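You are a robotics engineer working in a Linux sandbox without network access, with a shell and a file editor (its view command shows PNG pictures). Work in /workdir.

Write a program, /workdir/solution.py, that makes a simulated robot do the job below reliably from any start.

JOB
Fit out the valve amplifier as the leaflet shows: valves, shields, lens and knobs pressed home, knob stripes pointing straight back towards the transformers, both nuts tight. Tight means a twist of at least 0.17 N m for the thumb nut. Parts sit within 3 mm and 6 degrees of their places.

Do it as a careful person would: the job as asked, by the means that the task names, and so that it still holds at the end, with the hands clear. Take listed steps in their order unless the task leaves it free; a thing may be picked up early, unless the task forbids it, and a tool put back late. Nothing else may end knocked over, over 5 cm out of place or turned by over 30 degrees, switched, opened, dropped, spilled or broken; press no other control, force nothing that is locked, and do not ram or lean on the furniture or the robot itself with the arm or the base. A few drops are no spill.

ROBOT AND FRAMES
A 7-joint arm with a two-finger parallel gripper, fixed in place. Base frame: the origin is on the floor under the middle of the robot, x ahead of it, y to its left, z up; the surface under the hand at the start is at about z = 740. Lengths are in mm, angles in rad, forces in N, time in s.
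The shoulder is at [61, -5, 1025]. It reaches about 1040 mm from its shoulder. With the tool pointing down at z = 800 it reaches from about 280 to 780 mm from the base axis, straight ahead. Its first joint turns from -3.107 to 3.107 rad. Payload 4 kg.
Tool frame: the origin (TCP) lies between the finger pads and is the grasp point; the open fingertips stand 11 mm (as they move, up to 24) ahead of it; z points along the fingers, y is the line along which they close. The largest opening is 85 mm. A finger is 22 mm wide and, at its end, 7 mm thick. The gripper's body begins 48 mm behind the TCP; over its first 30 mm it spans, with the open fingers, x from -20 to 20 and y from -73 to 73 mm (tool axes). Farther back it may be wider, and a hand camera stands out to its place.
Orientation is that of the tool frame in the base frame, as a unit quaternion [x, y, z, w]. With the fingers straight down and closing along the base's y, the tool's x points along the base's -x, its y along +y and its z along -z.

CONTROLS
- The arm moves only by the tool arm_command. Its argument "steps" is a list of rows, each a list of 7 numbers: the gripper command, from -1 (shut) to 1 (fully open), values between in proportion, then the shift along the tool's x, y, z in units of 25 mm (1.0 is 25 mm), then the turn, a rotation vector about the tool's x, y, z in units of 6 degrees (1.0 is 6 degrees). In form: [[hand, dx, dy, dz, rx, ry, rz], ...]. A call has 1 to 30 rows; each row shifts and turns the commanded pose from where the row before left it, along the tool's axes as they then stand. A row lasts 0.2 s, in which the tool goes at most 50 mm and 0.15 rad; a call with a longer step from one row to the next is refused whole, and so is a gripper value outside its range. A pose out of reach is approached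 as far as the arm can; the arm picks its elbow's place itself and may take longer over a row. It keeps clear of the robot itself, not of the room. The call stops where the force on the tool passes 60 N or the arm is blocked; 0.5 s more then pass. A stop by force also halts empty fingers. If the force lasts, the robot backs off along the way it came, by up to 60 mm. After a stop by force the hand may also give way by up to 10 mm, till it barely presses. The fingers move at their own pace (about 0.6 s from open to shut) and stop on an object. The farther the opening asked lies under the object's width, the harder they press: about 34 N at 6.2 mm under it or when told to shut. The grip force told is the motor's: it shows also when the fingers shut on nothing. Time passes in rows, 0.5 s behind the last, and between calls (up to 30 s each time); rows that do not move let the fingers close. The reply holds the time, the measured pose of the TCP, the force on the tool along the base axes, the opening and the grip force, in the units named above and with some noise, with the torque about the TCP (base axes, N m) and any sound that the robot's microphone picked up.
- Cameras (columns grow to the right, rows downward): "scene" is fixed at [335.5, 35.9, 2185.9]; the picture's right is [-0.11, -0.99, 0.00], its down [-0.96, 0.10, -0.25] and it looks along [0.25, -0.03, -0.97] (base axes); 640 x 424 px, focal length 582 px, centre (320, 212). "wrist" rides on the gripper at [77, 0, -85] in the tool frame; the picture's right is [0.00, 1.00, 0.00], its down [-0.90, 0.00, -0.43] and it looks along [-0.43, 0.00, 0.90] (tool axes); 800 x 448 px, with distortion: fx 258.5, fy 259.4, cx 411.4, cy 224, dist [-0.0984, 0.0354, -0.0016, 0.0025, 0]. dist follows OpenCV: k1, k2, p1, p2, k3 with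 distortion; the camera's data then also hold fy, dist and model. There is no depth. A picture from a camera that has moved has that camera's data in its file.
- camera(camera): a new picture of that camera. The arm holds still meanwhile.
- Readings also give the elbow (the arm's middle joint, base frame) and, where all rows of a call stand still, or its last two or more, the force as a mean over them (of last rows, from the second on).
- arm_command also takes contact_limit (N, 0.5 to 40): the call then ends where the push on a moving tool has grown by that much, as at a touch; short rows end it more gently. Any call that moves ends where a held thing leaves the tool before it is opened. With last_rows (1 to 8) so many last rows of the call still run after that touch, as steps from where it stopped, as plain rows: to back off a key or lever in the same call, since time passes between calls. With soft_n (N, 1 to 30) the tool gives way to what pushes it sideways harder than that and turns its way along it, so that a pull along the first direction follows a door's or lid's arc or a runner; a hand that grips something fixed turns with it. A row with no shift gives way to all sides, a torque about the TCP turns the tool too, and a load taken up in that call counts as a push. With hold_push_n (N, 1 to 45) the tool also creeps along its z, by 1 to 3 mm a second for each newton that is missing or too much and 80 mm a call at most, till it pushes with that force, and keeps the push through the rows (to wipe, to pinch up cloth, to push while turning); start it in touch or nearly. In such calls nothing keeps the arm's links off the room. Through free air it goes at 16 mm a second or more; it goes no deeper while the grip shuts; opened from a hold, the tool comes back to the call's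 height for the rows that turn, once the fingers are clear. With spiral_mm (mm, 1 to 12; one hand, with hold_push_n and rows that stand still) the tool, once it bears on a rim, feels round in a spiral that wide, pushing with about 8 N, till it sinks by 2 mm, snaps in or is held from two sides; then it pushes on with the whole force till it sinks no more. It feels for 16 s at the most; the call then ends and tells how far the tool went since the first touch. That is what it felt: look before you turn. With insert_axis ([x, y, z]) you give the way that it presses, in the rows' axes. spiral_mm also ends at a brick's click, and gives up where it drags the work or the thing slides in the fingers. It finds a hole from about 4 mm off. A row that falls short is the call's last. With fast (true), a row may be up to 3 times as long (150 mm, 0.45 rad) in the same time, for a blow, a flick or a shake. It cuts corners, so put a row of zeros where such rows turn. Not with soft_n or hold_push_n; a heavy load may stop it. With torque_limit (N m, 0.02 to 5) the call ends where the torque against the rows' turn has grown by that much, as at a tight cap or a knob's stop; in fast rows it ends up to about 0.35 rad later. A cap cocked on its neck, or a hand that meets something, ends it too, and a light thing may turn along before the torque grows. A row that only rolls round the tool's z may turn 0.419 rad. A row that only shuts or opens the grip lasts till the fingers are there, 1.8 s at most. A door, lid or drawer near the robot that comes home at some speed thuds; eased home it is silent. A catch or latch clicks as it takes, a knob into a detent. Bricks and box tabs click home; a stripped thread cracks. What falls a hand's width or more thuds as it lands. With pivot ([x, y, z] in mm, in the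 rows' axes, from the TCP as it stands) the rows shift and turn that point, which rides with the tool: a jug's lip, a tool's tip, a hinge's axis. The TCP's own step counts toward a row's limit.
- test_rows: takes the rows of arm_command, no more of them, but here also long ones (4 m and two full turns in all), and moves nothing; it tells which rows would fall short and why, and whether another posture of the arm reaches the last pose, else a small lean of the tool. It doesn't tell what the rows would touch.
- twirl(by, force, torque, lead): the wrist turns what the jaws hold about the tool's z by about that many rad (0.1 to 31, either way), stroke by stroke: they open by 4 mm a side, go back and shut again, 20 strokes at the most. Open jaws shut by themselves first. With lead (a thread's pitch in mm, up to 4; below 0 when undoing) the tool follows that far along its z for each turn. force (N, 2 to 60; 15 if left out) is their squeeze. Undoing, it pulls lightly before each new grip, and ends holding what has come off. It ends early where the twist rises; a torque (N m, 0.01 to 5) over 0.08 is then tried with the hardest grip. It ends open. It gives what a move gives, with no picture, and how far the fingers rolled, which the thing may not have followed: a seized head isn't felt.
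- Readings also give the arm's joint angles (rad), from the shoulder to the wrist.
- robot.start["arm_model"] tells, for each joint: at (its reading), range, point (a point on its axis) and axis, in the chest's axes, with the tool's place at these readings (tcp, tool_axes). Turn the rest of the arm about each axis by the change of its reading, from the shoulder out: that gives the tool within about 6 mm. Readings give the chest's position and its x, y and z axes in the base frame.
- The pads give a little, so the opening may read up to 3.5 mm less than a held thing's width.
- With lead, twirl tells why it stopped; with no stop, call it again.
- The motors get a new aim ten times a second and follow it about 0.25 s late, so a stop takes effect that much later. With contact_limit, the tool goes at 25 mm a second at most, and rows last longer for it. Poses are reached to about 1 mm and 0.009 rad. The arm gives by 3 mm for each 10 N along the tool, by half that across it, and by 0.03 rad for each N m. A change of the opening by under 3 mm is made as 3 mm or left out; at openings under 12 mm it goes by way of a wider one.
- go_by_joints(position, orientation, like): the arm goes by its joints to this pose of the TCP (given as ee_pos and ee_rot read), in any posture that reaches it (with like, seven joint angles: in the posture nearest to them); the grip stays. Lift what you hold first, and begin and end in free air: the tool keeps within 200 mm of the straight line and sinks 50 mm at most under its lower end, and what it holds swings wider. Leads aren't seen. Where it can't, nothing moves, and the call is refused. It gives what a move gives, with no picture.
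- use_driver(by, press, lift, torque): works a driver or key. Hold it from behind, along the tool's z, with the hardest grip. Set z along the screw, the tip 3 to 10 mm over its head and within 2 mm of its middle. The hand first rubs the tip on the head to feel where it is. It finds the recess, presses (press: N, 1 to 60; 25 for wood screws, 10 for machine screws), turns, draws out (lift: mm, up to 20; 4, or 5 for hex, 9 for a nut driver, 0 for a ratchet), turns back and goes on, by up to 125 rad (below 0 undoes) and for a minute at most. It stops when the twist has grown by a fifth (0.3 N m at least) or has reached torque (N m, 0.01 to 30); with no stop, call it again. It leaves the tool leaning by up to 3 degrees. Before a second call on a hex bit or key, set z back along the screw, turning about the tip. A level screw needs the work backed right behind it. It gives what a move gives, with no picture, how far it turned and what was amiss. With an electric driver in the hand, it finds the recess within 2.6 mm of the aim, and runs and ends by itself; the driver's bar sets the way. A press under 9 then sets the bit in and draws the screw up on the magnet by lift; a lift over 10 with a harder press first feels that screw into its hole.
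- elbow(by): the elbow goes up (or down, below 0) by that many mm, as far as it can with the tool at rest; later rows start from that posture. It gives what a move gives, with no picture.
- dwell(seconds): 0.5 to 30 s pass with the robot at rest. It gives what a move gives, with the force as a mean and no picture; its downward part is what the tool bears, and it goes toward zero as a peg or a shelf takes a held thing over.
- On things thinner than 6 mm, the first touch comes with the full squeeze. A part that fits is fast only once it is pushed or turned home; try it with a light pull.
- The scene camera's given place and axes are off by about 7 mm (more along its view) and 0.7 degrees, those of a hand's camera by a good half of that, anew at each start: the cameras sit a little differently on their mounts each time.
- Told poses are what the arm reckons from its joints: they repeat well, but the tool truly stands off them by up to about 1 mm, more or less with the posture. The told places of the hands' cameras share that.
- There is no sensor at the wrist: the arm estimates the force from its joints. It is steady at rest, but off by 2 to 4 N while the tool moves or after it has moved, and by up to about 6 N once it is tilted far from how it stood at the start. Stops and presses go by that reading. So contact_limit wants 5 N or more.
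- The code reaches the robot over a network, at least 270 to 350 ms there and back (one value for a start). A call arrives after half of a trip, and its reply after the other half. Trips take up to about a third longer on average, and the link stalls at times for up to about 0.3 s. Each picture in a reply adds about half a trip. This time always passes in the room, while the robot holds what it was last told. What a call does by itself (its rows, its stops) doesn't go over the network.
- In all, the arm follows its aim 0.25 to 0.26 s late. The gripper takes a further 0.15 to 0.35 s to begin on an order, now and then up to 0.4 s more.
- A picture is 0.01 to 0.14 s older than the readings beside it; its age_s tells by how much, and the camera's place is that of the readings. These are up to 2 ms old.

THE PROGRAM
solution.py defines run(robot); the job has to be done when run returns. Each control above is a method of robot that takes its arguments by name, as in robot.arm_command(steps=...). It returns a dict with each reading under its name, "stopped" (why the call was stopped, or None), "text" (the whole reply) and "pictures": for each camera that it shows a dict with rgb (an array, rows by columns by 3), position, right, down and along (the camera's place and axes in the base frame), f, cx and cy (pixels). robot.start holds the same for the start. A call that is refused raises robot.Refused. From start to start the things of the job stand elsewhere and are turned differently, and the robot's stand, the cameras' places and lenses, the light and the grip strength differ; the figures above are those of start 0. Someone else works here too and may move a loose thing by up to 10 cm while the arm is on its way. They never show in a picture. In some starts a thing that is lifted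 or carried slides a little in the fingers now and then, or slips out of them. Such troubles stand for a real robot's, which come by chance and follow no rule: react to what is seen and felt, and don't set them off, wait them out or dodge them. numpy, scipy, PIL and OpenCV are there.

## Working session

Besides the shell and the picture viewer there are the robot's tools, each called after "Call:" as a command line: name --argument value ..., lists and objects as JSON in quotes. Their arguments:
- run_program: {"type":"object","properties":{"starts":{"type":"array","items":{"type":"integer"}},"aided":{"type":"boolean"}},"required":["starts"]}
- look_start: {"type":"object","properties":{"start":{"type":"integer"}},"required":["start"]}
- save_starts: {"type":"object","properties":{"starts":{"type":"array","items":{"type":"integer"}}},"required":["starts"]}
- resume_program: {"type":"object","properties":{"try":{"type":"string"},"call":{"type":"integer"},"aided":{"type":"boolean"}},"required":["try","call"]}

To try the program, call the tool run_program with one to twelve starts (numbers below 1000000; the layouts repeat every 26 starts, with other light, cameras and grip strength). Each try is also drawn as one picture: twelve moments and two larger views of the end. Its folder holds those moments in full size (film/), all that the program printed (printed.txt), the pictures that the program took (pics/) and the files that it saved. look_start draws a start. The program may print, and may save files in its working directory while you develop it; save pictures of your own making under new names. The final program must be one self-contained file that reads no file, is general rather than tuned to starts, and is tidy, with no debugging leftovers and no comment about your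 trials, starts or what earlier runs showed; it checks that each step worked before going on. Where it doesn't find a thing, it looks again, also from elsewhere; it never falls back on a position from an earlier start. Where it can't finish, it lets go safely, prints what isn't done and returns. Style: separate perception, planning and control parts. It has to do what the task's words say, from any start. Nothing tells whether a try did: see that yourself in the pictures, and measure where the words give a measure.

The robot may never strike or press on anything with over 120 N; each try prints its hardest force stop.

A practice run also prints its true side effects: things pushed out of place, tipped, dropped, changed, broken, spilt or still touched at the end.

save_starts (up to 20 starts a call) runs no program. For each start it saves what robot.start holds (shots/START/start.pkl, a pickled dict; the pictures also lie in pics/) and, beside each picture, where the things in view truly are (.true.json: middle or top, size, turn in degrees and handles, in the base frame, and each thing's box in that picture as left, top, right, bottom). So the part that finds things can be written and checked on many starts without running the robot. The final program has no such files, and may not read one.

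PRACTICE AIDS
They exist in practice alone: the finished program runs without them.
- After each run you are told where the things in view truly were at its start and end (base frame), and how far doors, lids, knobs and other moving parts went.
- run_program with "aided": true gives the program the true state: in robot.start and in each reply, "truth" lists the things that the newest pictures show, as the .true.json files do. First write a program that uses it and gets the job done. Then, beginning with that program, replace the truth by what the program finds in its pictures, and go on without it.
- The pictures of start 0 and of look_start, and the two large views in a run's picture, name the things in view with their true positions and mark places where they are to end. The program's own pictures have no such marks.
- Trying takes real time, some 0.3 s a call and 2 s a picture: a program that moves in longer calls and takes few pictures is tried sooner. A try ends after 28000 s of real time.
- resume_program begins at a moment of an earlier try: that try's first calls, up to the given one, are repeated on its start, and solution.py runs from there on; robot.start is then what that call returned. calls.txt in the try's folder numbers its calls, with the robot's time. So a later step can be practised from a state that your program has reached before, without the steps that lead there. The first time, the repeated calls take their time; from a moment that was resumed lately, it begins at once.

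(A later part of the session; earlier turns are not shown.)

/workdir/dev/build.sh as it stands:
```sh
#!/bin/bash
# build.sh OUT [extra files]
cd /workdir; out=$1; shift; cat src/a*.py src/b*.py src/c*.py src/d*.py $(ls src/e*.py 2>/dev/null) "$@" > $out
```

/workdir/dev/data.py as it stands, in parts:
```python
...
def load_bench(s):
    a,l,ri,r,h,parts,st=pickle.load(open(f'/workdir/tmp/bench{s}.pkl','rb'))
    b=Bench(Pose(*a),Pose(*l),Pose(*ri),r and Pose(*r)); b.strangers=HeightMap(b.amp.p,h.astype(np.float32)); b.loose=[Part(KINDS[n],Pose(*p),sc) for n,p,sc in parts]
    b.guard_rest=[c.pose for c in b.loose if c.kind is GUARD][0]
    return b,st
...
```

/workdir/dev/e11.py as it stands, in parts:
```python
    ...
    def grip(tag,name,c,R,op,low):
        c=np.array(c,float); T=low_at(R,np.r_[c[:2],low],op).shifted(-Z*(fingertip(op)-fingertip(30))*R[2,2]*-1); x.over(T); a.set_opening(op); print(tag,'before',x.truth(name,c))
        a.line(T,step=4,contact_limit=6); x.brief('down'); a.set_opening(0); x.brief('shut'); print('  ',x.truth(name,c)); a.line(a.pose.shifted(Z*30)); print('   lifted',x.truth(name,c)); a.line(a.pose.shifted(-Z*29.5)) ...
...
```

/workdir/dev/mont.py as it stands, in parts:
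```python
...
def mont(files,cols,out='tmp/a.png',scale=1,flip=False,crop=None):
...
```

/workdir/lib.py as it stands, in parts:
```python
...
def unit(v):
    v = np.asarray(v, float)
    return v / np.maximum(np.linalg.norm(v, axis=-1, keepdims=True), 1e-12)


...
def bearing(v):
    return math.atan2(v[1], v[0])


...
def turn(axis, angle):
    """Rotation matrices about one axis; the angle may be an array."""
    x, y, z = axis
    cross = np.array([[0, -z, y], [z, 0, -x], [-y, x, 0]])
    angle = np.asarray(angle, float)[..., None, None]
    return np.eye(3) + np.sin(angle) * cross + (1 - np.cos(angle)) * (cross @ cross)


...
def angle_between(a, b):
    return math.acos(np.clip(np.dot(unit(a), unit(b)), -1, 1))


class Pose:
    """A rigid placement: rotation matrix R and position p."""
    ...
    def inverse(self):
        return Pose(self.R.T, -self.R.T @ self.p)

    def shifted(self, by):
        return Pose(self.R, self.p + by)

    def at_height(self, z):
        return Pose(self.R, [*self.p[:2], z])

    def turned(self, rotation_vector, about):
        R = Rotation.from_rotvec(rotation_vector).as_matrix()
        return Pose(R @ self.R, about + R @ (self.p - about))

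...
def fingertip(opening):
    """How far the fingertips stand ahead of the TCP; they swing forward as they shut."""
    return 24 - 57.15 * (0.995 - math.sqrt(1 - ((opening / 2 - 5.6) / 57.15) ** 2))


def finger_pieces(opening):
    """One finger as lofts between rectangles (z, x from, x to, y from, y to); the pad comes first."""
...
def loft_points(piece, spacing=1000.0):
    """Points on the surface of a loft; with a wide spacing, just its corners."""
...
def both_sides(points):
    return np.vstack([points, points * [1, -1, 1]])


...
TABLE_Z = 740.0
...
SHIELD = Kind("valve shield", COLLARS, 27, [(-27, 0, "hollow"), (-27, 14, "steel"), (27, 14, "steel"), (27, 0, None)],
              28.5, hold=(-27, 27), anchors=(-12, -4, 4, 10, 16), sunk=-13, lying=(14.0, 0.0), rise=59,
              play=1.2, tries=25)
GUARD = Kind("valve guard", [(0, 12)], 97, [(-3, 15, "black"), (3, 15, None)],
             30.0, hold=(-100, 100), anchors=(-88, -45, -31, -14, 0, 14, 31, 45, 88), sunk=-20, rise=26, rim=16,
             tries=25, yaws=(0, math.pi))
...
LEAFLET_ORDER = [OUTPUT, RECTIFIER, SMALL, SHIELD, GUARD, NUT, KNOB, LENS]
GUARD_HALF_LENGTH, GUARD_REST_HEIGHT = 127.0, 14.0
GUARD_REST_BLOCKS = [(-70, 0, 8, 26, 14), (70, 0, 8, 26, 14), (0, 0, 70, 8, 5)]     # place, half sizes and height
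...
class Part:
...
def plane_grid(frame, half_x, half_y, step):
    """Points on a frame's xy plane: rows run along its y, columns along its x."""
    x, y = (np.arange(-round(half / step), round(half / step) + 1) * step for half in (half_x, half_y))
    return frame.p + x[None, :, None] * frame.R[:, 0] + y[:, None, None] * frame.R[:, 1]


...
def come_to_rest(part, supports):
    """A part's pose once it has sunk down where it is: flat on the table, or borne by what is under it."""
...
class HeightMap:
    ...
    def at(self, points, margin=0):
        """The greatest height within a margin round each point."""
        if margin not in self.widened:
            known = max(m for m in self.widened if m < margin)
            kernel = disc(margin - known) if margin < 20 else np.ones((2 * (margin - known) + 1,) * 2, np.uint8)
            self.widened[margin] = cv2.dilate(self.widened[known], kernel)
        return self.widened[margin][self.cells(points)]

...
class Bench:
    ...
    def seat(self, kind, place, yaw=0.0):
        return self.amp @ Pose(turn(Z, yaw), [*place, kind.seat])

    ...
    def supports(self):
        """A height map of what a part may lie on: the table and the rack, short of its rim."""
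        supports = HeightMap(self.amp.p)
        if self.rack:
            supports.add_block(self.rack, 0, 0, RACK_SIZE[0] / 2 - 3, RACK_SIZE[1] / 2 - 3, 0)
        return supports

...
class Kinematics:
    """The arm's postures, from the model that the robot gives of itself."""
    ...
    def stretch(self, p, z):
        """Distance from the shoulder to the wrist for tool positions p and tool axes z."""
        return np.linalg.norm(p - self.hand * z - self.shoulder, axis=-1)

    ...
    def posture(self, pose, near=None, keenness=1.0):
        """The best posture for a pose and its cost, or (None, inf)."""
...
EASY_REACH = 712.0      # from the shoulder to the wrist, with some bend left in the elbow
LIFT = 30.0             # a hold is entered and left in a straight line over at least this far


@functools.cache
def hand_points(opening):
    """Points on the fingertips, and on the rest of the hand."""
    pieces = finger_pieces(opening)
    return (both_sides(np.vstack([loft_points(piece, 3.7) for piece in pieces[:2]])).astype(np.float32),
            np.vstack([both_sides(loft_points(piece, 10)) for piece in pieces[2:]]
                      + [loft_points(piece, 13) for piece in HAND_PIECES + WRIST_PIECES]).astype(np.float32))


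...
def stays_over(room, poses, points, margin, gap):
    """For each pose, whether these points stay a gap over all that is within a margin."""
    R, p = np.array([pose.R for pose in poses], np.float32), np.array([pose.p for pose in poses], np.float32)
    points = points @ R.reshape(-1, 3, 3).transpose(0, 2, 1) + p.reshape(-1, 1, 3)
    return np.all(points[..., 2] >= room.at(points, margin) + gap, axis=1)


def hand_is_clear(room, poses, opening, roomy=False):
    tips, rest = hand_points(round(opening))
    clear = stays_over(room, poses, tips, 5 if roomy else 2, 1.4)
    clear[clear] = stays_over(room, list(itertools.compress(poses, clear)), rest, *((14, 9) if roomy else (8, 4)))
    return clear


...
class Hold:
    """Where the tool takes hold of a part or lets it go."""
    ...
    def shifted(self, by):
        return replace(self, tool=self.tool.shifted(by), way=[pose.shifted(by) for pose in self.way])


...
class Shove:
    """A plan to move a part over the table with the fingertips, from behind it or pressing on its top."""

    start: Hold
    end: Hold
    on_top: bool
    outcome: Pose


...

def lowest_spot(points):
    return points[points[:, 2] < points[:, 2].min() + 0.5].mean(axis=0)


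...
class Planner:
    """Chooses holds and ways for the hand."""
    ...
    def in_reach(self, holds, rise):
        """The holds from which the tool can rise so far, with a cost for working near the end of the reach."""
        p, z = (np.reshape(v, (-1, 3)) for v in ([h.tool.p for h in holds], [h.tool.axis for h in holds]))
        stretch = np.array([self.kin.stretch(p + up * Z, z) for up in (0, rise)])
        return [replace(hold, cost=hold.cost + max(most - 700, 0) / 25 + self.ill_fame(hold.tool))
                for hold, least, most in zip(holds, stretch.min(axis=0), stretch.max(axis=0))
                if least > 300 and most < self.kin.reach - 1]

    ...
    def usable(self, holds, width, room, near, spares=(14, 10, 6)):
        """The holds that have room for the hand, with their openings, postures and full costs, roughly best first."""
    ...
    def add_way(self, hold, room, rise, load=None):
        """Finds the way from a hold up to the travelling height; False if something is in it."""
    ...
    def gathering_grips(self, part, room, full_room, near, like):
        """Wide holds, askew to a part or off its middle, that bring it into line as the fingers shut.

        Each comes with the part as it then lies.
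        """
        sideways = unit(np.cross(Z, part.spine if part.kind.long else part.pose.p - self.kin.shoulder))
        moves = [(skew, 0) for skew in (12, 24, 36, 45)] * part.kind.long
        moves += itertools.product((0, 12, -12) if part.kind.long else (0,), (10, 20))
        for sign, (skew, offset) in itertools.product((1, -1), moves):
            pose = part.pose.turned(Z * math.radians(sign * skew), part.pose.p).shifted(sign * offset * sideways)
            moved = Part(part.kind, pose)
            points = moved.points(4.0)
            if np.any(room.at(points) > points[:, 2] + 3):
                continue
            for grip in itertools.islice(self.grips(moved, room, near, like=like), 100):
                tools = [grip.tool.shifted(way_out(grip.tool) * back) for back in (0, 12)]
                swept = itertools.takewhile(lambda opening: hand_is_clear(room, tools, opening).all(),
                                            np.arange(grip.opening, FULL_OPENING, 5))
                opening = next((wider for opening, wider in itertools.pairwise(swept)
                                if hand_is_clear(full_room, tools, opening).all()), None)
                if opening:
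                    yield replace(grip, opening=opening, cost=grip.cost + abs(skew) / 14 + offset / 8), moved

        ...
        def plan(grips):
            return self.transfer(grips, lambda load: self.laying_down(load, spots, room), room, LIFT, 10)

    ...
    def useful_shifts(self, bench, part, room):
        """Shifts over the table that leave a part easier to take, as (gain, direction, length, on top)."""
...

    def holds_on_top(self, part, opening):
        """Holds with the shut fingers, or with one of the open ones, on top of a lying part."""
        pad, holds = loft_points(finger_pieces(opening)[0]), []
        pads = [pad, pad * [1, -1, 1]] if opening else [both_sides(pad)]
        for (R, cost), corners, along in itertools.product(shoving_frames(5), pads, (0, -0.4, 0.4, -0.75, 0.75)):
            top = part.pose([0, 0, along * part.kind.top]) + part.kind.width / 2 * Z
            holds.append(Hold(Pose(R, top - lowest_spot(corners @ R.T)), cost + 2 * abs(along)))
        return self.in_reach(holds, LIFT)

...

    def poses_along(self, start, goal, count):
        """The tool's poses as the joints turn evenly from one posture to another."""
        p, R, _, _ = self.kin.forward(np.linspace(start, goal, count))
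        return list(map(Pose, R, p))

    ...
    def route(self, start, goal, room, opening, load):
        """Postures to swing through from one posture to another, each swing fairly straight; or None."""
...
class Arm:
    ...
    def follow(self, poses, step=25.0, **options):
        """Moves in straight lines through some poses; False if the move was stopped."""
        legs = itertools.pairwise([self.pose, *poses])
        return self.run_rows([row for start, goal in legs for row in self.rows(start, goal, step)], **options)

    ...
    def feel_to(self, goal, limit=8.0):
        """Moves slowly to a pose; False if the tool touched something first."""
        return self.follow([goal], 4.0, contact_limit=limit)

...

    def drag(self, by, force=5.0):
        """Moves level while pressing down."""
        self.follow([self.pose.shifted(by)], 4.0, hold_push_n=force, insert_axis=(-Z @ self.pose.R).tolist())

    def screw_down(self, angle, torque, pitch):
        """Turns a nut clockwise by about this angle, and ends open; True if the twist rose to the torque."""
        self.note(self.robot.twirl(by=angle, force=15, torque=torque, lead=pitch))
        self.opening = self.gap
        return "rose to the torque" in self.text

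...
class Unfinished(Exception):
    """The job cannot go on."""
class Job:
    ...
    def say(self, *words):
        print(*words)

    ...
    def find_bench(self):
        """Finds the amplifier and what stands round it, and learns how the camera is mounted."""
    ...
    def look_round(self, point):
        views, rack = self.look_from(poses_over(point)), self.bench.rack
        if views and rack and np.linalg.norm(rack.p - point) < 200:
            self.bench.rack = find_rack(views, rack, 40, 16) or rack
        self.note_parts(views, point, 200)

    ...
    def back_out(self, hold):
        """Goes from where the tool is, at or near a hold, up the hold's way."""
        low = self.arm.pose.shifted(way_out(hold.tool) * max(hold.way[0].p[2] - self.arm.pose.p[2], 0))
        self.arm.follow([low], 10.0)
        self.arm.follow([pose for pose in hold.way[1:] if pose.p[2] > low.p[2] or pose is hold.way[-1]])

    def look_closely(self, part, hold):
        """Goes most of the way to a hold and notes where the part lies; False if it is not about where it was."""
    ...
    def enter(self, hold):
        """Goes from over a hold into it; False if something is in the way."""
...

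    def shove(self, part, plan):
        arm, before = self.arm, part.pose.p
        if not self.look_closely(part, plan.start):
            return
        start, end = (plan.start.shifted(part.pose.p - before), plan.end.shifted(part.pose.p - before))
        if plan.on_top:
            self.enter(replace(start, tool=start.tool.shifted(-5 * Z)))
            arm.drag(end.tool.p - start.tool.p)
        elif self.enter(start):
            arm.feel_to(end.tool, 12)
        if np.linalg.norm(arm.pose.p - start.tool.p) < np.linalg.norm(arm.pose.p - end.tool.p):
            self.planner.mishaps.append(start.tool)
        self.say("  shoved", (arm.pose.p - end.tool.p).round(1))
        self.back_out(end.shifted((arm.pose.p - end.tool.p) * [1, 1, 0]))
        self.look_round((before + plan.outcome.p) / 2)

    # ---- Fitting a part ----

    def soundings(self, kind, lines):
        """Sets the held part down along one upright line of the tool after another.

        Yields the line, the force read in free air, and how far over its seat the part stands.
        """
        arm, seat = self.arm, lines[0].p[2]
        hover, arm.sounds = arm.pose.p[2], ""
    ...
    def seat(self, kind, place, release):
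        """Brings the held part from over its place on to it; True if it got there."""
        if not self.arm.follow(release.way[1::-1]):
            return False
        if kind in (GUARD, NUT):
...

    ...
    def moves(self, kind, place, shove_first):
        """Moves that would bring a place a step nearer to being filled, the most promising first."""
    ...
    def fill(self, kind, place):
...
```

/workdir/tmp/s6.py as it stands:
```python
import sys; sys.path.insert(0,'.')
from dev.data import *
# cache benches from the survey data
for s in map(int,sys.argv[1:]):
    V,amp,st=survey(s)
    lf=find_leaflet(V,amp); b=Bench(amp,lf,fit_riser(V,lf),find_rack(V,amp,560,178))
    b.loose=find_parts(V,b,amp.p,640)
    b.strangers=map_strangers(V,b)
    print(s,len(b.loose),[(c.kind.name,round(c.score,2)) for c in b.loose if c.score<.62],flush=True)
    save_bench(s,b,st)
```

```bash
cd /workdir && python - <<'EOF'
s=open('src/c2_plan.py').read()
old=s[s.index("def lowest_spot"):]
new='''def lowest_spot(R, opening, side):
    """The lowest spot of one finger (side 1 or -1) or of both (side 0), from the TCP of a tool turned like this."""
    points = np.vstack([loft_points(piece) for piece in finger_pieces(opening)[:2]])
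    points = (points * [1, side, 1] if side else both_sides(points)) @ R.T
    return points[points[:, 2] < points[:, 2].min() + 0.5].mean(axis=0)


def shoving_frames(outward, step, roll_step):
    """Orientations of the tool for shoving, each with a cost for its lean; the steps are in degrees."""
    leans = [(0, 0, roll) for roll in range(0, 360, 15)]
    leans += [(yaw, lean, roll) for lean in (15, 30, 45, 60, 67) for roll in range(0, 360, roll_step)
              for yaw in [*range(-45, 45, step), *range(45, 315, 15)]]
    for yaw, lean, roll in np.radians(leans):
        yield (turn(Z, outward + yaw) @ turn(Y, math.pi - lean) @ turn(Z, roll),
               lean ** 2 + 0.3 * abs(math.sin(2 * roll)) * lean)
'''
s=s.replace(old,new)
s=s.replace('''LIFT = 30.0             # a hold is entered and left in a straight line over at least this far
''','''LIFT = 30.0             # a hold is entered and left in a straight line over at least this far
DRAG_SLIP = 0.4         # how far a finger may slip on a part that it drags, for each mm that it goes
''')
open('src/c2_plan.py','w').write(s)

s=open('src/c3_planner.py').read()
old=s[s.index("    def holds_on_top"):s.index("    def poses_along")]
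new='''    def holds_on_top(self, part, along, opening):
        """Holds with the shut fingers, or with one of the open ones, on a lying part this far from its middle."""
        top = part.pose(along * Z) + part.kind.width / 2 * Z
        frames = shoving_frames(bearing(top - self.kin.shoulder), 3, 90)
        return self.in_reach([Hold(Pose(R, top - lowest_spot(R, opening, side)), cost)
                              for R, cost in frames for side in ((1, -1) if opening else (0,))], LIFT)

    def holds_behind(self, part, point, direction, full_room):
        """Holds with the shut fingers low over the table, close behind a point of a part."""
        holds, behind = [], []
        for R, cost in shoving_frames(bearing(point - self.kin.shoulder), 15, 45):
            height = TABLE_Z + (0.5 * part.kind.radius if part.kind.lying else 3) - lowest_spot(R, 0, 0)[2]
            nose = R[:, 2] * min((point[2] - height) / R[2, 2], fingertip(0))
            holds.append(Hold(Pose(R, point - nose).at_height(height), cost))
        holds = self.in_reach(holds, 0)
        for back in part.kind.radius + np.arange(10, 70, 4):
            tools = [hold.tool.shifted(-direction * back) for hold in holds]
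            clear = hand_is_clear(full_room, tools, 0)
            behind += [Hold(tool.shifted(-2 * direction), hold.cost + back / 50)
                       for hold, tool in itertools.compress(zip(holds, tools), clear)]
            holds = list(itertools.compress(holds, ~clear))
        return self.in_reach(behind, LIFT)

    def guard_swings(self, guard):
        """Pulls at either end of the guard that swing it towards the robot, as (point, direction, length)."""
        ends = sorted(guard.pose([97 * X, -97 * X]), key=lambda end: np.linalg.norm(end - self.kin.shoulder))
        across = unit(np.cross(Z, guard.spine))
        for length, end in itertools.product((80, 55, 30), ends):
            yield end, across * np.sign(across @ (self.kin.shoulder - end)), length

    def shoving(self, bench, part, near):
        """A shove that leaves a part easier to take, or None."""
        room, full_room = bench.room(without=[part]), bench.room()

        def best(holds, opening, room):
            return list(itertools.islice(self.usable(holds, opening, room, near, (0, 0)), 40))

        @functools.cache
        def starts_on_top(along):
            return [hold for opening in (0, 80) for hold in best(self.holds_on_top(part, along, opening), opening, room)]

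        def pushes(point, direction, length):
            for start in best(self.holds_behind(part, point, direction, full_room), 0, full_room):
                free = stays_over(full_room, [start.tool.shifted(direction * run) for run in range(50)],
                                  hand_points(0)[0], 0, 0)
                if not free.all():
                    yield start, direction * (length + free.argmin()), False

        def drags(direction, length):
            for along in part.kind.top * np.array([0, -0.2, 0.2, -0.4, 0.4]):
                to_end = part.kind.top - 6 - along * np.sign(direction @ part.spine)
                for start in starts_on_top(along):
                    yield start, direction * min(1.7 * length + 8, to_end / DRAG_SLIP), True

        ways = [pushes(*swing) for swing in self.guard_swings(part)] if part.kind is GUARD else []
        ways += [drags(direction, length) if on_top else pushes(part.pose.p, direction, length) for
                 _, direction, length, on_top in sorted(self.useful_shifts(bench, part, room), key=lambda way: -way[0])]
        for start, run, on_top in itertools.chain(*ways):
            path = [start.tool.shifted(run * share) for share in np.linspace(0, 1, 12)]
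            end = Hold(path[-1], 0.0, start.opening, self.kin.posture(path[-1], start.posture)[0])
            if (end.posture is not None and hand_is_clear(room, path, start.opening).all()
                    and self.add_way(start, full_room, LIFT) and self.add_way(end, room, LIFT)):
                return Shove(start, end, on_top)
        return None

'''
s=s.replace(old,new)
s=s.replace('''                if opening:
                    yield replace(grip,''','''                if opening and all((grip.tool.p + lowest_spot(grip.tool.R, opening, side))[2] < pose.p[2] + 2
                                   for side in (1, -1)):
                    yield replace(grip,''')
open('src/c3_planner.py','w').write(s)
s=open('src/c2_plan.py').read()
s=s.replace("    on_top: bool\n    outcome: Pose\n","    on_top: bool\n")
open('src/c2_plan.py','w').write(s)
s=open('src/e_job.py').read()
old=s[s.index("    def shove(self"):s.index("    # ---- Fitting a part")]
new='''    def shove(self, part, plan):
        arm, before = self.arm, part.pose.p
        if not self.look_closely(part, plan.start):
            return
        start, end = (plan.start.shifted(part.pose.p - before), plan.end.shifted(part.pose.p - before))
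        run = end.tool.p - start.tool.p
        if self.enter(start.shifted(8 * plan.on_top * Z)):
            if plan.on_top:
                arm.drag(start.tool, run)
            else:
                arm.feel_to(end.tool, 12)
        if np.linalg.norm(arm.pose.p - start.tool.p) < np.linalg.norm(arm.pose.p - end.tool.p):
            self.planner.mishaps.append(start.tool)
        self.say("  shoved", (arm.pose.p - end.tool.p).round(1))
        self.back_out(end.shifted((arm.pose.p - end.tool.p) * [1, 1, 0]))
        self.look_round(before + run / 2)

'''
s=s.replace(old,new)
open('src/e_job.py','w').write(s)
s=open('src/d_control.py').read()
old=s[s.index("    def drag(self"):s.index("    def screw_down")]
new='''    def drag(self, touch, by):
        """Comes down to bear lightly on what it touches at a pose, moves level, and rises again."""
        self.follow([touch.shifted(-3 * Z)], 1.5)
        self.follow([touch.shifted(by - 3 * Z)], 3.0)
        self.follow([self.pose.shifted(10 * Z)], 2.0)

'''
s=s.replace(old,new)
open('src/d_control.py','w').write(s)
EOF
dev/build.sh lib.py; cat tmp/p1.py; cat tmp/dry.sh
```

```text
import sys,time; sys.path.insert(0,'.')
from dev.data import *
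def dry(s,verbose=False):
    b,st=load_bench(s); kin=Kinematics(st); pl=Planner(kin); q=np.array(st['joint angles']); out=[]; t0=time.time(); nr=0
    for kind in LEAFLET_ORDER:
        o=[]
        for place in sorted(kind.places,key=lambda p:-np.linalg.norm(b.amp([*p,0])-kin.shoulder)):
            tag=''; moved=set()
            for attempt in range(8):
                cands=sorted([p for p in b.loose if p.kind is kind],key=lambda p:np.linalg.norm(p.pose.p-kin.shoulder))
                part=cands[0]; done=False
                pr=pl.fitting(b,part,place,q)
                if pr and (pr.cost<8 or part in moved): done=True
                else:
                    pf=None if part in moved else pl.fetching(b,part,q)
                    if pf and pf.grip.cost<10: pr=pf; moved.add(part)
                    else:
                        sh=None if part in moved else pl.shoving(b,part,q)
                        if sh:
                            d=sh.outcome.p-part.pose.p; tag+=f"{'T' if sh.on_top else 'S'}{np.linalg.norm(d):.0f}>"
                            if verbose: print('shove',kind.name,part.pose.p.round(),d.round(),sh.on_top,sh.start.tool.axis.round(2),round(sh.start.cost,1),round(math.degrees(angle_between(d,part.spine))))
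                            part.pose=sh.outcome; continue
                        if pf: pr=pf; moved.add(part)
                        elif pr: done=True
                if not pr: tag+='NONE'+str(cands[0].pose.p.round()[:2]); b.loose.remove(cands[0]); b.fitted[kind,place]=Part(kind,b.seat(kind,place)); break
                g,r,load=pr.grip,pr.release,pr.load; room=b.room(without=[part])
                q1=kin.posture(g.way[-1],g.posture,5.)[0]; q2=kin.posture(r.way[-1],r.posture,5.)[0]
                R1=pl.route(q,q1,room,85,None); R2=pl.route(q1,q2,room,kind.width,load)
                if verbose:
                    t=part.pose.inverse()@g.tool
                    print(kind.name,place,done,part.pose.p.round(),'slant',round(math.degrees(angle_between(t.axis,-Z))),'roll',round(math.degrees(math.asin(g.tool.R[2,1]))),'load',load.pose.p.round(1),'open',g.opening-kind.width,r.opening-kind.width,'rel z',r.tool.axis.round(2),'camz',g.tool.R[2,0].round(2),round(g.cost,1),round(r.cost,1))
                    if R1 is None: print('  !',q.round(1),q1.round(1))
                    if R2 is None: print('  !!',q1.round(1),q2.round(1))
                q=q2
                tag+=('' if done else 'f' if abs((g.tool@load.pose).axis@part.pose.axis)>.999 else 'w%d_'%round(math.degrees(angle_between((g.tool@load.pose).axis,part.pose.axis))))+(f'{pr.cost:.0f}' if pr.cost>6.5 else '.')+''.join('!' if R is None else '' for R in (R1,R2))
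                part.pose=r.tool@load.pose
                if done: b.loose.remove(part); b.fitted[kind,place]=part; break
                tag+='>'
            o.append(tag)
        out.append(kind.name[:2]+' '+' '.join(o))
    print(s,f'{time.time()-t0:.0f}s',' | '.join(out),flush=True)
if __name__=='__main__':
    for s in sys.argv[1:]: dry(int(s.strip('v')),'v' in s)
cd /workdir; dev/build.sh lib.py && export OMP_NUM_THREADS=1 OPENBLAS_NUM_THREADS=1 && (timeout 570 python tmp/p1.py 0 1 2 3 4 5 6 7 8 9 10 11 12 > tmp/o1.txt 2>&1 & timeout 570 python tmp/p1.py 13 14 15 16 18 19 20 21 22 23 24 25 > tmp/o2.txt 2>&1; wait; cat tmp/o1.txt tmp/o2.txt)
```

```bash
cd /workdir && export OMP_NUM_THREADS=1 OPENBLAS_NUM_THREADS=1 && cat > tmp/p1.py <<'EOF'
import sys,time; sys.path.insert(0,'.')
from dev.data import *
def dry(s,verbose=False,kinds=LEAFLET_ORDER):
    b,st=load_bench(s); job=Job(type('R',(),{'start':st})); job.bench=b; pl=job.planner; kin=pl.kin; q=np.array(st['joint angles']); out=[]; t0=time.time(); inv=b.riser.inverse()
    for kind in LEAFLET_ORDER:
        o=[]
        for place in sorted(kind.places,key=lambda p:-np.linalg.norm(b.amp([*p,0])-kin.shoulder)):
            tag=''
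            if kind not in kinds:
                b.loose.remove(next(p for p in b.loose if p.kind is kind)); b.fitted[kind,place]=Part(kind,b.seat(kind,place)); continue
            for attempt in range(8):
                job.arm.joints=q
                action,*args=next((m for m in job.moves(kind,place,False) if m[-1]),[None])
                if not action:
                    c=next(p for p in b.loose if p.kind is kind); tag+='NONE'+str(c.pose.p.round()[:2]); b.loose.remove(c); b.fitted[kind,place]=Part(kind,b.seat(kind,place)); break
                part,pr=args[0],args[-1]
                if action.__name__=='shove':
                    run=pr.end.tool.p-pr.start.tool.p; n=np.linalg.norm(run); d=run*((0.7 if abs(unit(run)@part.spine)>.9 else .45) if pr.on_top else (n-12)/n)
                    tag+=f"{'T' if pr.on_top else 'S'}{np.linalg.norm(d):.0f}>"; tip=pr.start.tool([0,0,24]); a=(tip-part.pose.p)@part.spine
                    if verbose: print('shove',kind.name,inv(part.pose.p).round(),'run',(inv.R@run).round(),pr.on_top,'tip',inv(tip).round(),(inv.R@pr.start.tool.axis).round(2),round(pr.start.cost,1),pr.start.opening,round(math.degrees(angle_between(d,part.spine))))
                    if kind is GUARD and abs(a)>80 and abs(unit(d)@part.spine)<.1:
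                        piv=part.pose.p-np.sign(a)*70*part.spine; part.pose=part.pose.turned(Z*np.cross(np.sign(a)*part.spine,d)[2]/175,piv); part.pose=part.pose.at_height(752)
                    else: part.pose=part.pose.shifted(d)
                    continue
                done=action.__name__=='install'
                if not done: job.fetched.add(part)
                g,r,load=pr.grip,pr.release,pr.load; room=b.room(without=[part])
                q1=kin.posture(g.way[-1],g.posture,5.)[0]; q2=kin.posture(r.way[-1],r.posture,5.)[0]
                R1=pl.route(q,q1,room,85,None); R2=pl.route(q1,q2,room,kind.width,load)
                if verbose:
                    t=part.pose.inverse()@g.tool
                    print(kind.name,place,done,inv(part.pose.p).round(),'slant',round(math.degrees(angle_between(t.axis,-Z))),'roll',round(math.degrees(math.asin(g.tool.R[2,1]))),'load',load.pose.p.round(1),'open',g.opening-kind.width,r.opening-kind.width,'grip z',(inv.R@g.tool.axis).round(2),round(g.cost,1),round(r.cost,1))
                q=q2; skew=math.degrees(angle_between(Part(kind,g.tool@load.pose).spine,part.spine)); off=np.linalg.norm((g.tool@load.pose).p-part.pose.p)
                tag+=('' if done else 'f' if skew<2 and off<2 else 'w%d/%d_'%(skew,off))+(f'{pr.cost:.0f}' if pr.cost>6.5 else '.')+''.join('!' if R is None else '' for R in (R1,R2))
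                part.pose=r.tool@load.pose
                if done: b.loose.remove(part); b.fitted[kind,place]=part; break
                part.pose=come_to_rest(part,b.supports()); tag+='>'
            o.append(tag)
        if o: out.append(kind.name[:2]+' '+' '.join(o))
    print(s,f'{time.time()-t0:.0f}s',' | '.join(out),flush=True)
if __name__=='__main__':
    ks=[k for k in LEAFLET_ORDER if any(a[1:] in k.name for a in sys.argv[1:] if a[0]=='+')] or LEAFLET_ORDER
    for s in sys.argv[1:]:
        if s[0]!='+': dry(int(s.strip('v')),'v' in s,ks)
EOF
(python tmp/s6.py $(seq 0 2 25) > tmp/o1.txt & python tmp/s6.py $(seq 1 2 25) > tmp/o2.txt; wait); cat tmp/o1.txt tmp/o2.txt | tr '\n' ';'; python tmp/p1.py 16v +guard;  python tmp/p1.py 21v +shield
```

```text
0 17 [];2 17 [];4 17 [];6 17 [];8 17 [];10 17 [];12 17 [];14 17 [];16 17 [];18 17 [];20 17 [];22 17 [];24 17 [('small valve', np.float64(0.58)), ('valve shield', np.float64(0.56))];1 17 [];3 17 [];5 17 [];7 17 [];9 17 [];11 17 [];13 17 [];15 17 [('lamp lens', np.float64(0.6))];17 17 [];19 17 [];21 17 [];23 17 [];25 17 [];valve guard (0, 12) False [329. -83. -93.] slant 31 roll -7 load [69.2  0.  63. ] open 15.0 14.0 grip z [ 0.44  0.26 -0.86] 8.1 0.4
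valve guard (0, 12) True [  10. -411. -107.] slant 8 roll 0 load [-0.6 -0.  23.9] open 14.0 14.0 grip z [ 0.05 -0.12 -0.99] 2.8 0.2
16 8s va w45/0_8>.
valve shield (-75, -42) True [-199. -342.  -96.] slant 68 roll -7 load [ 2.5  0.  19.5] open 14.0 14.0 grip z [-0.27  0.3  -0.92] 4.7 0.7
valve shield (45, -42) True [-356.   34.  -96.] slant 45 roll 0 load [ 0.6  0.  18.2] open 14.0 14.0 grip z [-0.4   0.58 -0.71] 3.3 0.5
21 10s va . . NONE[973. 240.]
```

```bash
cd /workdir && export OMP_NUM_THREADS=1 OPENBLAS_NUM_THREADS=1 && python - <<'EOF'
s=open('src/c3_planner.py').read()
s=s.replace('''                if opening and all((grip.tool.p + lowest_spot(grip.tool.R, opening, side))[2] < pose.p[2] + 2
                                   for side in (1, -1)):
''','''                if opening and straddles(grip.tool, opening, part):
''')
open('src/c3_planner.py','w').write(s)
s=open('src/c2_plan.py').read()
s=s.replace('''def shoving_frames(''','''def straddles(tool, opening, part):
    """True if the open fingers stand on either side of a part, and low enough to catch it."""
    x, y, _ = tool.inverse()(part.pose.p + np.outer(np.linspace(*part.kind.hold, 50), part.spine)).T
    return (np.any((np.abs(x) < 8) & (np.abs(y) < opening / 2))
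            and all((tool.p + lowest_spot(tool.R, opening, side))[2] < part.pose.p[2] + 2 for side in (1, -1)))


def shoving_frames(''')
open('src/c2_plan.py','w').write(s)
EOF
dev/build.sh lib.py; python tmp/p1.py 16v +guard; cat > tmp/s15.py <<'EOF'
import sys; sys.path.insert(0,'.')
from dev.data import *
b,st=load_bench(21); pl=Planner(Kinematics(st)); inv=b.riser.inverse(); q=np.array(st['joint angles'])
b.loose=[p for p in b.loose if p.kind in (SHIELD,GUARD)]
part=max((p for p in b.loose if p.kind is SHIELD),key=lambda p:p.pose.p[0]); print(inv(part.pose.p),inv.R@part.pose.axis)
b.loose=[part]
room=b.room(without=[part])
for g,d,l,t in sorted(pl.useful_shifts(b,part,room),key=lambda w:-w[0]): print(round(g,2),(inv.R@d).round(2),l,t)
for along in (0,-5.4,-8,-10.8,-14):
    hs=pl.holds_on_top(part,along,0); ok=list(pl.usable(hs,0,room,q,(0,0)))
    print(along,len(hs),hand_is_clear(room,[h.tool for h in hs],0).sum(),[( (inv.R@h.tool.axis).round(2).tolist(),round(h.cost,1),pl.add_way(h,b.room(),LIFT)) for h in ok[:4]])
EOF
python tmp/s15.py
```

```text
16 9s va NONE[ 695. -687.]
[-249.15   95.89  -96.  ] [ 0.43  0.9  -0.  ]
4.79 [-0.43 -0.9   0.  ] 150.0 False
3.51 [-0.65 -0.76  0.  ] 150.0 False
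2.99 [-0.9   0.43  0.  ] 85.0 False
2.81 [-0.18 -0.98  0.  ] 150.0 False
2.47 [-0.98  0.18  0.  ] 85.0 False
2.19 [-0.9   0.43  0.  ] 50.0 False
2.16 [-0.82 -0.57  0.  ] 105.0 False
2.09 [-0.43 -0.9   0.  ] 50.0 False
1.86 [-1.   -0.08  0.  ] 85.0 False
1.79 [-0.65 -0.76  0.  ] 50.0 False
1.75 [-0.98  0.18  0.  ] 50.0 False
1.66 [-0.94 -0.33  0.  ] 90.0 False
1.43 [-0.76  0.65  0.  ] 70.0 False
1.31 [-0.82 -0.57  0.  ] 50.0 False
1.3 [-1.   -0.08  0.  ] 50.0 False
1.25 [-0.76  0.65  0.  ] 50.0 False
1.11 [-0.94 -0.33  0.  ] 50.0 False
1.0 [-0.43 -0.9   0.  ] 40.0 True
0.94 [-0.65 -0.76  0.  ] 40.0 True
0.84 [-0.18 -0.98  0.  ] 50.0 False
0.63 [-0.57  0.82  0.  ] 50.0 False
0.63 [-0.57  0.82  0.  ] 50.0 False
0.54 [-0.9   0.43  0.  ] 15.0 True
0.44 [-0.98  0.18  0.  ] 15.0 True
0.4 [-0.18 -0.98  0.  ] 40.0 True
0.32 [-1.   -0.08  0.  ] 15.0 True
0.29 [-0.82 -0.57  0.  ] 15.0 True
0.29 [-0.76  0.65  0.  ] 15.0 True
0.26 [-0.94 -0.33  0.  ] 15.0 True
0.2 [-0.33  0.94  0.  ] 55.0 False
0.18 [-0.33  0.94  0.  ] 50.0 False
0.12 [-0.57  0.82  0.  ] 15.0 True
0.12 [ 0.08 -1.    0.  ] 55.0 False
0.11 [ 0.08 -1.    0.  ] 50.0 False
0.03 [-0.33  0.94  0.  ] 15.0 True
0 224 0 []
-5.4 240 0 []
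-8 240 0 []
-10.8 248 0 []
-14 256 3 [([0.33, 0.86, -0.39], np.float64(3.8), True), ([0.28, 0.88, -0.39], np.float64(3.8), True)]
```

```bash
cd /workdir && export OMP_NUM_THREADS=1 OPENBLAS_NUM_THREADS=1 && cat > tmp/s14.py <<'EOF'
import sys; sys.path.insert(0,'.')
from dev.data import *
b,st=load_bench(21); pl=Planner(Kinematics(st)); inv=b.riser.inverse()
part=max((p for p in b.loose if p.kind is SHIELD),key=lambda p:p.pose.p[0]); print(inv(part.pose.p),inv.R@part.pose.axis, inv(b.leaflet.p))
room=b.room(without=b.loose)
for op,side in ((0,0),(40,1),(40,-1),(80,1),(80,-1)):
  tips,rest=hand_points(op)
  for along in (0,.2,.4):
    res=[]
    for yaw in np.arange(-40,20,2.):
        for lean in np.arange(55,80,2.5):
            for roll in (60,75,90,105,120,240,255,270,285,300):
                R=turn(Z,math.radians(yaw))@turn(Y,math.pi-math.radians(lean))@turn(Z,math.radians(roll))
                top=part.pose([0,0,-along*27])+14*Z
                tool=Pose(R,top-lowest_spot(R,op,side))
                s=pl.kin.stretch(tool.p,tool.axis)
                if s>728: continue
                m=max([m for m in (0,2,4,6,8,10,12) if stays_over(room,[tool],rest,m,3)[0] and stays_over(room,[tool],tips,2,1)[0]],default=-1)
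                if m>=0 and pl.kin.posture(tool)[1]<9:
                    P=tool(rest); bad=P[:,2]<room.at(P,m+2)+3
                    res.append((m,round(-s),int(yaw),float(lean),roll,round(float(pl.kin.posture(tool)[1]),1),rest[bad][:1].round().tolist()))
    print(op,side,along,sorted(res,reverse=True)[:2],[r for r in sorted(res,reverse=True) if r[4]%90==0][:1])
EOF
python tmp/s14.py
```

```text
[-249.15   95.89  -96.  ] [ 0.43  0.9  -0.  ] [5.04 2.84 0.  ]
0 0 0 [(0, -718, -16, 67.5, 285, 0.3, [[66.0, -14.0, -82.0]]), (0, -725, -18, 67.5, 285, 0.5, [[66.0, -14.0, -82.0]])] []
0 0 0.2 [(6, -722, -18, 67.5, 285, 0.3, [[66.0, -14.0, -82.0]]), (4, -715, -16, 67.5, 285, 0.2, [[66.0, -14.0, -82.0]])] [(0, -719, -18, 67.5, 270, 1.3, [[66.0, -14.0, -82.0]])]
0 0 0.4 [(12, -726, -20, 67.5, 285, 0.6, [[66.0, -14.0, -82.0]]), (10, -719, -18, 67.5, 285, 0.2, [[66.0, -14.0, -82.0]])] [(4, -709, -16, 67.5, 270, 0.7, [[66.0, -14.0, -82.0]])]
40 1 0 [(0, -727, -20, 77.5, 270, 0.9, [[66.0, -14.0, -82.0]])] [(0, -727, -20, 77.5, 270, 0.9, [[66.0, -14.0, -82.0]])]
40 1 0.2 [(4, -716, -18, 77.5, 270, 0.3, [[66.0, -14.0, -82.0]]), (4, -724, -20, 77.5, 270, 0.6, [[66.0, -14.0, -82.0]])] [(4, -716, -18, 77.5, 270, 0.3, [[66.0, -14.0, -82.0]])]
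40 1 0.4 [(10, -721, -20, 77.5, 270, 0.4, [[66.0, -14.0, -82.0]]), (8, -706, -16, 77.5, 270, 0.4, [[66.0, -14.0, -82.0]])] [(10, -721, -20, 77.5, 270, 0.4, [[66.0, -14.0, -82.0]])]
40 -1 0 [(4, -727, -18, 77.5, 60, 0.5, [[-19.0, -50.0, -24.0]]), (4, -727, -18, 75.0, 60, 0.5, [[-19.0, -50.0, -24.0]])] [(0, -727, -20, 77.5, 90, 0.5, [[-55.0, 6.0, -83.0]])]
40 -1 0.2 [(6, -724, -18, 77.5, 60, 0.4, [[-19.0, -50.0, -24.0]]), (6, -724, -18, 75.0, 60, 0.4, [[-19.0, -50.0, -24.0]])] [(4, -724, -20, 77.5, 90, 0.4, [[-55.0, 17.0, -83.0]])]
40 -1 0.4 [(10, -722, -20, 77.5, 75, 0.3, [[-55.0, -17.0, -83.0]]), (8, -713, -16, 77.5, 60, 0.4, [[-19.0, -50.0, -24.0]])] [(8, -721, -20, 77.5, 90, 0.3, [[-55.0, 17.0, -83.0]])]
80 1 0 [] []
80 1 0.2 [] []
80 1 0.4 [(4, -722, -20, 77.5, 285, 0.3, [[66.0, -14.0, -82.0]]), (4, -726, -16, 77.5, 240, 1.4, [[90.0, 14.0, -82.0]])] []
80 -1 0 [(0, -717, -12, 77.5, 60, 0.4, [[-19.0, -70.0, -33.0]]), (0, -719, -12, 75.0, 60, 0.3, [[-19.0, -70.0, -33.0]])] []
80 -1 0.2 [(4, -721, -14, 77.5, 60, 0.4, [[-19.0, -70.0, -33.0]]), (4, -723, -14, 75.0, 60, 0.3, [[-19.0, -70.0, -33.0]])] []
80 -1 0.4 [(8, -726, -16, 77.5, 60, 0.5, [[-19.0, -70.0, -33.0]]), (8, -727, -16, 75.0, 60, 0.5, [[-19.0, -70.0, -33.0]])] [(0, -727, -20, 77.5, 90, 0.5, [[-55.0, 6.0, -83.0]])]
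```

```bash
cd /workdir && export OMP_NUM_THREADS=1 OPENBLAS_NUM_THREADS=1 && python - <<'EOF'
s=open('src/c2_plan.py').read()
s=s.replace("(15, 30, 45, 60, 67)","(15, 30, 45, 60, 68, 77)")
s=s.replace('''    points = np.vstack([loft_points(piece) for piece in finger_pieces(opening)[:2]])
    points = (points * [1, side, 1] if side else both_sides(points)) @ R.T
''','''    points = hand_points(round(opening))[0]
    points = points[points[:, 1] * side >= 0] @ R.T
''')
open('src/c2_plan.py','w').write(s)
s=open('src/c3_planner.py').read()
s=s.replace('''            return [hold for opening in (0, 80) for hold in best(self.holds_on_top(part, along, opening), opening, room)]''',
'''            return [hold for opening in (0, 40, 80)
                    for hold in best(self.holds_on_top(part, along, opening), opening, room)]''')
open('src/c3_planner.py','w').write(s)
EOF
dev/build.sh lib.py; python tmp/p1.py 21v +shield; cat > tmp/s16.py <<'EOF'
import sys; sys.path.insert(0,'.')
from dev.data import *
b,st=load_bench(16); pl=Planner(Kinematics(st)); inv=b.riser.inverse(); q=np.array(st['joint angles'])
for k in LEAFLET_ORDER[:4]:
    for place in k.places: b.loose.remove(next(p for p in b.loose if p.kind is k)); b.fitted[k,place]=Part(k,b.seat(k,place))
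part=next(p for p in b.loose if p.kind is GUARD); print(inv(part.pose.p),inv.R@part.spine,inv(pl.kin.shoulder),inv(b.amp.p))
room=b.room(without=[part]); full=b.room()
for point,d,l in pl.guard_swings(part):
    hs=pl.holds_behind(part,point,d,full); ok=list(pl.usable(hs,0,full,q,(0,0)))
    print(inv(point).round(),(inv.R@d).round(2),l,len(hs),len(ok))
    for h in ok[:5]:
        path=[h.tool.shifted(d*r) for r in range(0,100,5)]
        print('   ',inv(h.tool([0,0,24])).round(),(inv.R@h.tool.axis).round(2),round(h.cost,1),''.join('.' if c else 'x' for c in hand_is_clear(room,path,0)),pl.add_way(h,full,LIFT))
g=plane_grid(Pose(b.riser.R,b.riser([300,-100,0])),250,250,.5)
mont([np.ascontiguousarray(cv2.applyColorMap(((full.at(g)-740)*1.4).clip(0,255).astype(np.uint8),cv2.COLORMAP_TURBO)[::-1])],1,scale=.7)
EOF
python tmp/s16.py
```

```text
valve shield (-75, -42) True [-199. -342.  -96.] slant 68 roll -7 load [ 2.5  0.  19.5] open 14.0 14.0 grip z [-0.27  0.3  -0.92] 4.7 0.7
valve shield (45, -42) True [-356.   34.  -96.] slant 45 roll 0 load [ 0.6  0.  18.2] open 14.0 14.0 grip z [-0.4   0.58 -0.71] 3.3 0.5
shove valve shield [-249.   96.  -96.] run [-11. -23.   0.] True tip [-249.  100.  -51.] [ 0.3   0.93 -0.22] 4.1 40 180
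shove valve shield [-257.   80.  -96.] run [-23. -47.   0.] True tip [-254.   90.  -72.] [ 0.28  0.88 -0.37] 3.1 0 180
valve shield (-15, -42) False [-273.   47.  -96.] slant 150 roll -7 load [ 3.6  0.  30.9] open 14.0 14.0 grip z [ 0.32  0.81 -0.5 ] 4.2 0.3
valve shield (-15, -42) True [-320. -432.  -96.] slant 30 roll 0 load [ 2.  -0.  22.6] open 14.0 14.0 grip z [-0.67 -0.54 -0.5 ] 3.9 1.0
21 13s va . . T18>T37>f.>.
[328.8  -82.89 -93.  ] [-0.9   0.44  0.  ] [-360.14 -716.5   174.7 ] [   0.7  -151.    -58.15]
[241. -41. -93.] [-0.44 -0.9   0.  ] 80 0 0
[ 416. -125.  -93.] [-0.44 -0.9   0.  ] 80 0 0
[241. -41. -93.] [-0.44 -0.9   0.  ] 55 0 0
[ 416. -125.  -93.] [-0.44 -0.9   0.  ] 55 0 0
[241. -41. -93.] [-0.44 -0.9   0.  ] 30 0 0
[ 416. -125.  -93.] [-0.44 -0.9   0.  ] 30 0 0
```

View /workdir/tmp/a.png

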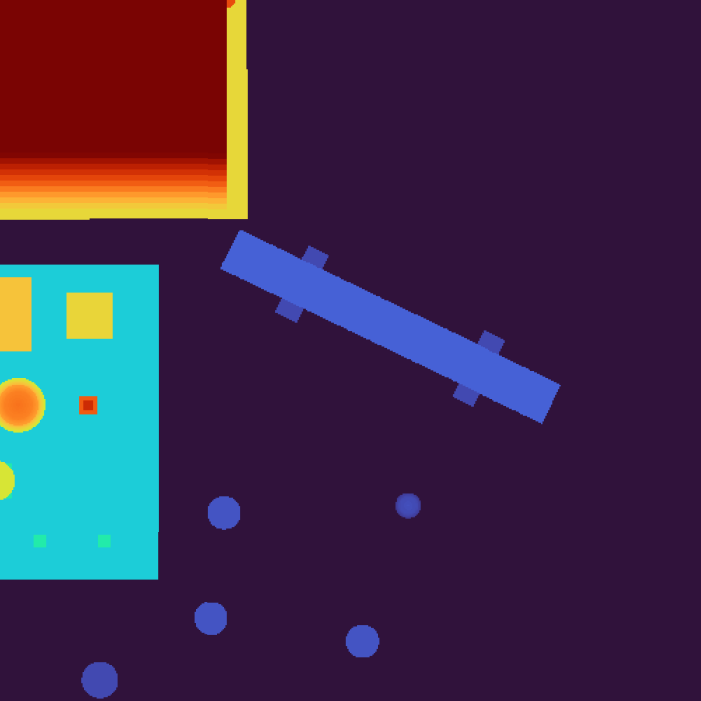

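```bash
cd /workdir && export OMP_NUM_THREADS=1 OPENBLAS_NUM_THREADS=1 && python - <<'EOF'
s=open('src/c3_planner.py').read()
old=s[s.index("    def guard_swings"):s.index("    def shoving(")]
new='''    def guard_swings(self, guard, room):
        """Pulls off the guard's middle that swing one end towards the robot, as (point, direction, length)."""
        across = unit(np.cross(Z, guard.spine))
        direction = across * np.sign(across @ (self.kin.shoulder - guard.pose.p))
        nearer = guard.spine * np.sign(guard.spine @ (self.kin.shoulder - guard.pose.p))
        pivot = guard.pose.p - GUARD_REST_BLOCKS[1][0] * nearer
        for angle, along in itertools.product(np.radians([40, 28, 16]), (40, 100)):
            swung = Part(GUARD, guard.pose.turned(unit(np.cross(nearer, direction)) * angle, pivot))
            if room.at(swung.points(4.0), 3).max() <= TABLE_Z + GUARD_REST_HEIGHT:
                point = guard.pose.p + along * nearer
                yield point, direction, np.linalg.norm(point - pivot) * math.tan(angle)

'''
s=s.replace(old,new)
s=s.replace("self.guard_swings(part)]","self.guard_swings(part, room)]")
s=s.replace('''        holds, behind = [], []
''','''        holds, behind = [], []
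        low = TABLE_Z + 0.5 * part.kind.radius if part.kind.lying else max(TABLE_Z + 3, point[2] - 9)
''')
s=s.replace("height = TABLE_Z + (0.5 * part.kind.radius if part.kind.lying else 3) - lowest_spot(R, 0, 0)[2]","height = low - lowest_spot(R, 0, 0)[2]")
open('src/c3_planner.py','w').write(s)
EOF
dev/build.sh lib.py; sed -i 's/guard_swings(part)/guard_swings(part,room)/' tmp/s16.py; python tmp/s16.py; sed -i 's/abs(a)>80 and/abs(a)>25 and/; s/Z\*np.cross(np.sign(a)\*part.spine,d)\[2\]\/175/Z*math.atan(np.cross(np.sign(a)*part.spine,d)[2]\/(70+abs(a)))/' tmp/p1.py; python tmp/p1.py 16v +guard
```

```text
[328.8  -82.89 -93.  ] [-0.9   0.44  0.  ] [-360.14 -716.5   174.7 ] [   0.7  -151.    -58.15]
[293. -65. -93.] [-0.44 -0.9   0.  ] 92.30095942950081 3 3
    [312. -27. -93.] [ 0.5   0.5  -0.71] 3.9 ..............xxxxxx True
    [312. -27. -93.] [ 0.5   0.5  -0.71] 4.2 ..............xxxxxx True
    [322.  -5. -92.] [ 0.43  0.75 -0.5 ] 4.7 .................... True
[239. -39. -93.] [-0.44 -0.9   0.  ] 142.6469373001377 0 0
[293. -65. -93.] [-0.44 -0.9   0.  ] 58.48803748276267 3 3
    [312. -27. -93.] [ 0.5   0.5  -0.71] 3.9 ..............xxxxxx True
    [312. -27. -93.] [ 0.5   0.5  -0.71] 4.2 ..............xxxxxx True
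    [322.  -5. -92.] [ 0.43  0.75 -0.5 ] 4.7 .................... True
[239. -39. -93.] [-0.44 -0.9   0.  ] 90.39060338245145 0 0
[293. -65. -93.] [-0.44 -0.9   0.  ] 31.541992433468877 3 3
    [312. -27. -93.] [ 0.5   0.5  -0.71] 3.9 ..............xxxxxx True
    [312. -27. -93.] [ 0.5   0.5  -0.71] 4.2 ..............xxxxxx True
    [322.  -5. -92.] [ 0.43  0.75 -0.5 ] 4.7 .................... True
[239. -39. -93.] [-0.44 -0.9   0.  ] 48.74671557899738 0 0
shove valve guard [329. -83. -93.] run [-29. -61.   0.] False tip [312. -27. -93.] [ 0.5   0.5  -0.71] 3.9 0 90
valve guard (0, 12) True [ 322. -115.  -98.] slant 38 roll -7 load [20.8  0.  39.3] open 10.0 14.0 grip z [ 0.61  0.11 -0.79] 5.9 0.3
16 9s va S55>.
```

```bash
cd /workdir && sed -i 's/shoving_frames(bearing(point - self.kin.shoulder), 15, 45)/shoving_frames(bearing(point - self.kin.shoulder), 5, 45)/' src/c3_planner.py && cat > dev/hard.py <<'EOF'


def _work(self):
    self.find_bench()
    b = self.bench
    far = lambda k: max((p for p in b.loose if p.kind is k), key=lambda p: np.linalg.norm(p.pose.p[:2]))
    if np.linalg.norm(far(GUARD).pose.p[:2]) > 950:
        for k in LEAFLET_ORDER[:4]:
            for place in k.places:
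                b.fitted[k, place] = Part(k, b.seat(k, place))
        self.fill(GUARD, GUARD.places[0])
    else:
        self.planner.trouble_at = lambda p: -np.linalg.norm(p[:2])
        moves = self.moves
        def only(kind, place, shove_first):
            part = far(SHIELD)
            if np.linalg.norm(part.pose.p[:2]) < 940 or part.pose.p[1] > 320 and part.pose.p[0] < 930:
                raise Unfinished("moved")
            keep = [p for p in b.loose if p.kind is SHIELD and p is not part]
            for p in keep:
                p.kind = _OTHER
            try:
                return [next((m for m in moves(kind, place, shove_first) if m[-1]), [None])]
            finally:
                for p in keep:
                    p.kind = SHIELD
        self.moves = only
        self.fill(SHIELD, SHIELD.places[0])


_OTHER = replace(SHIELD, name="other")
Job.work = _work
ATTEMPTS = 6
EOF
cat dev/build.sh; dev/build.sh lib.py; dev/build.sh solution.py dev/hard.py dev/wrap.py && python -c "import solution" && tail -3 solution.py; export OMP_NUM_THREADS=1; python tmp/p1.py 16v +guard
```

```text
#!/bin/bash
# build.sh OUT [extra files]
cd /workdir; out=$1; shift; cat src/a*.py src/b*.py src/c*.py src/d*.py $(ls src/e*.py 2>/dev/null) "$@" > $out
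if "Job" in globals():
    Job.say = _say
    Arm.say = lambda self, *w: _say(type("J", (), {"arm": self})(), *w)
shove valve guard [329. -83. -93.] run [-29. -61.   0.] False tip [312. -27. -93.] [ 0.5   0.5  -0.71] 3.9 0 90
valve guard (0, 12) True [ 322. -115.  -98.] slant 38 roll -7 load [20.8  0.  39.3] open 10.0 14.0 grip z [ 0.61  0.11 -0.79] 5.9 0.3
16 9s va S55>.
```

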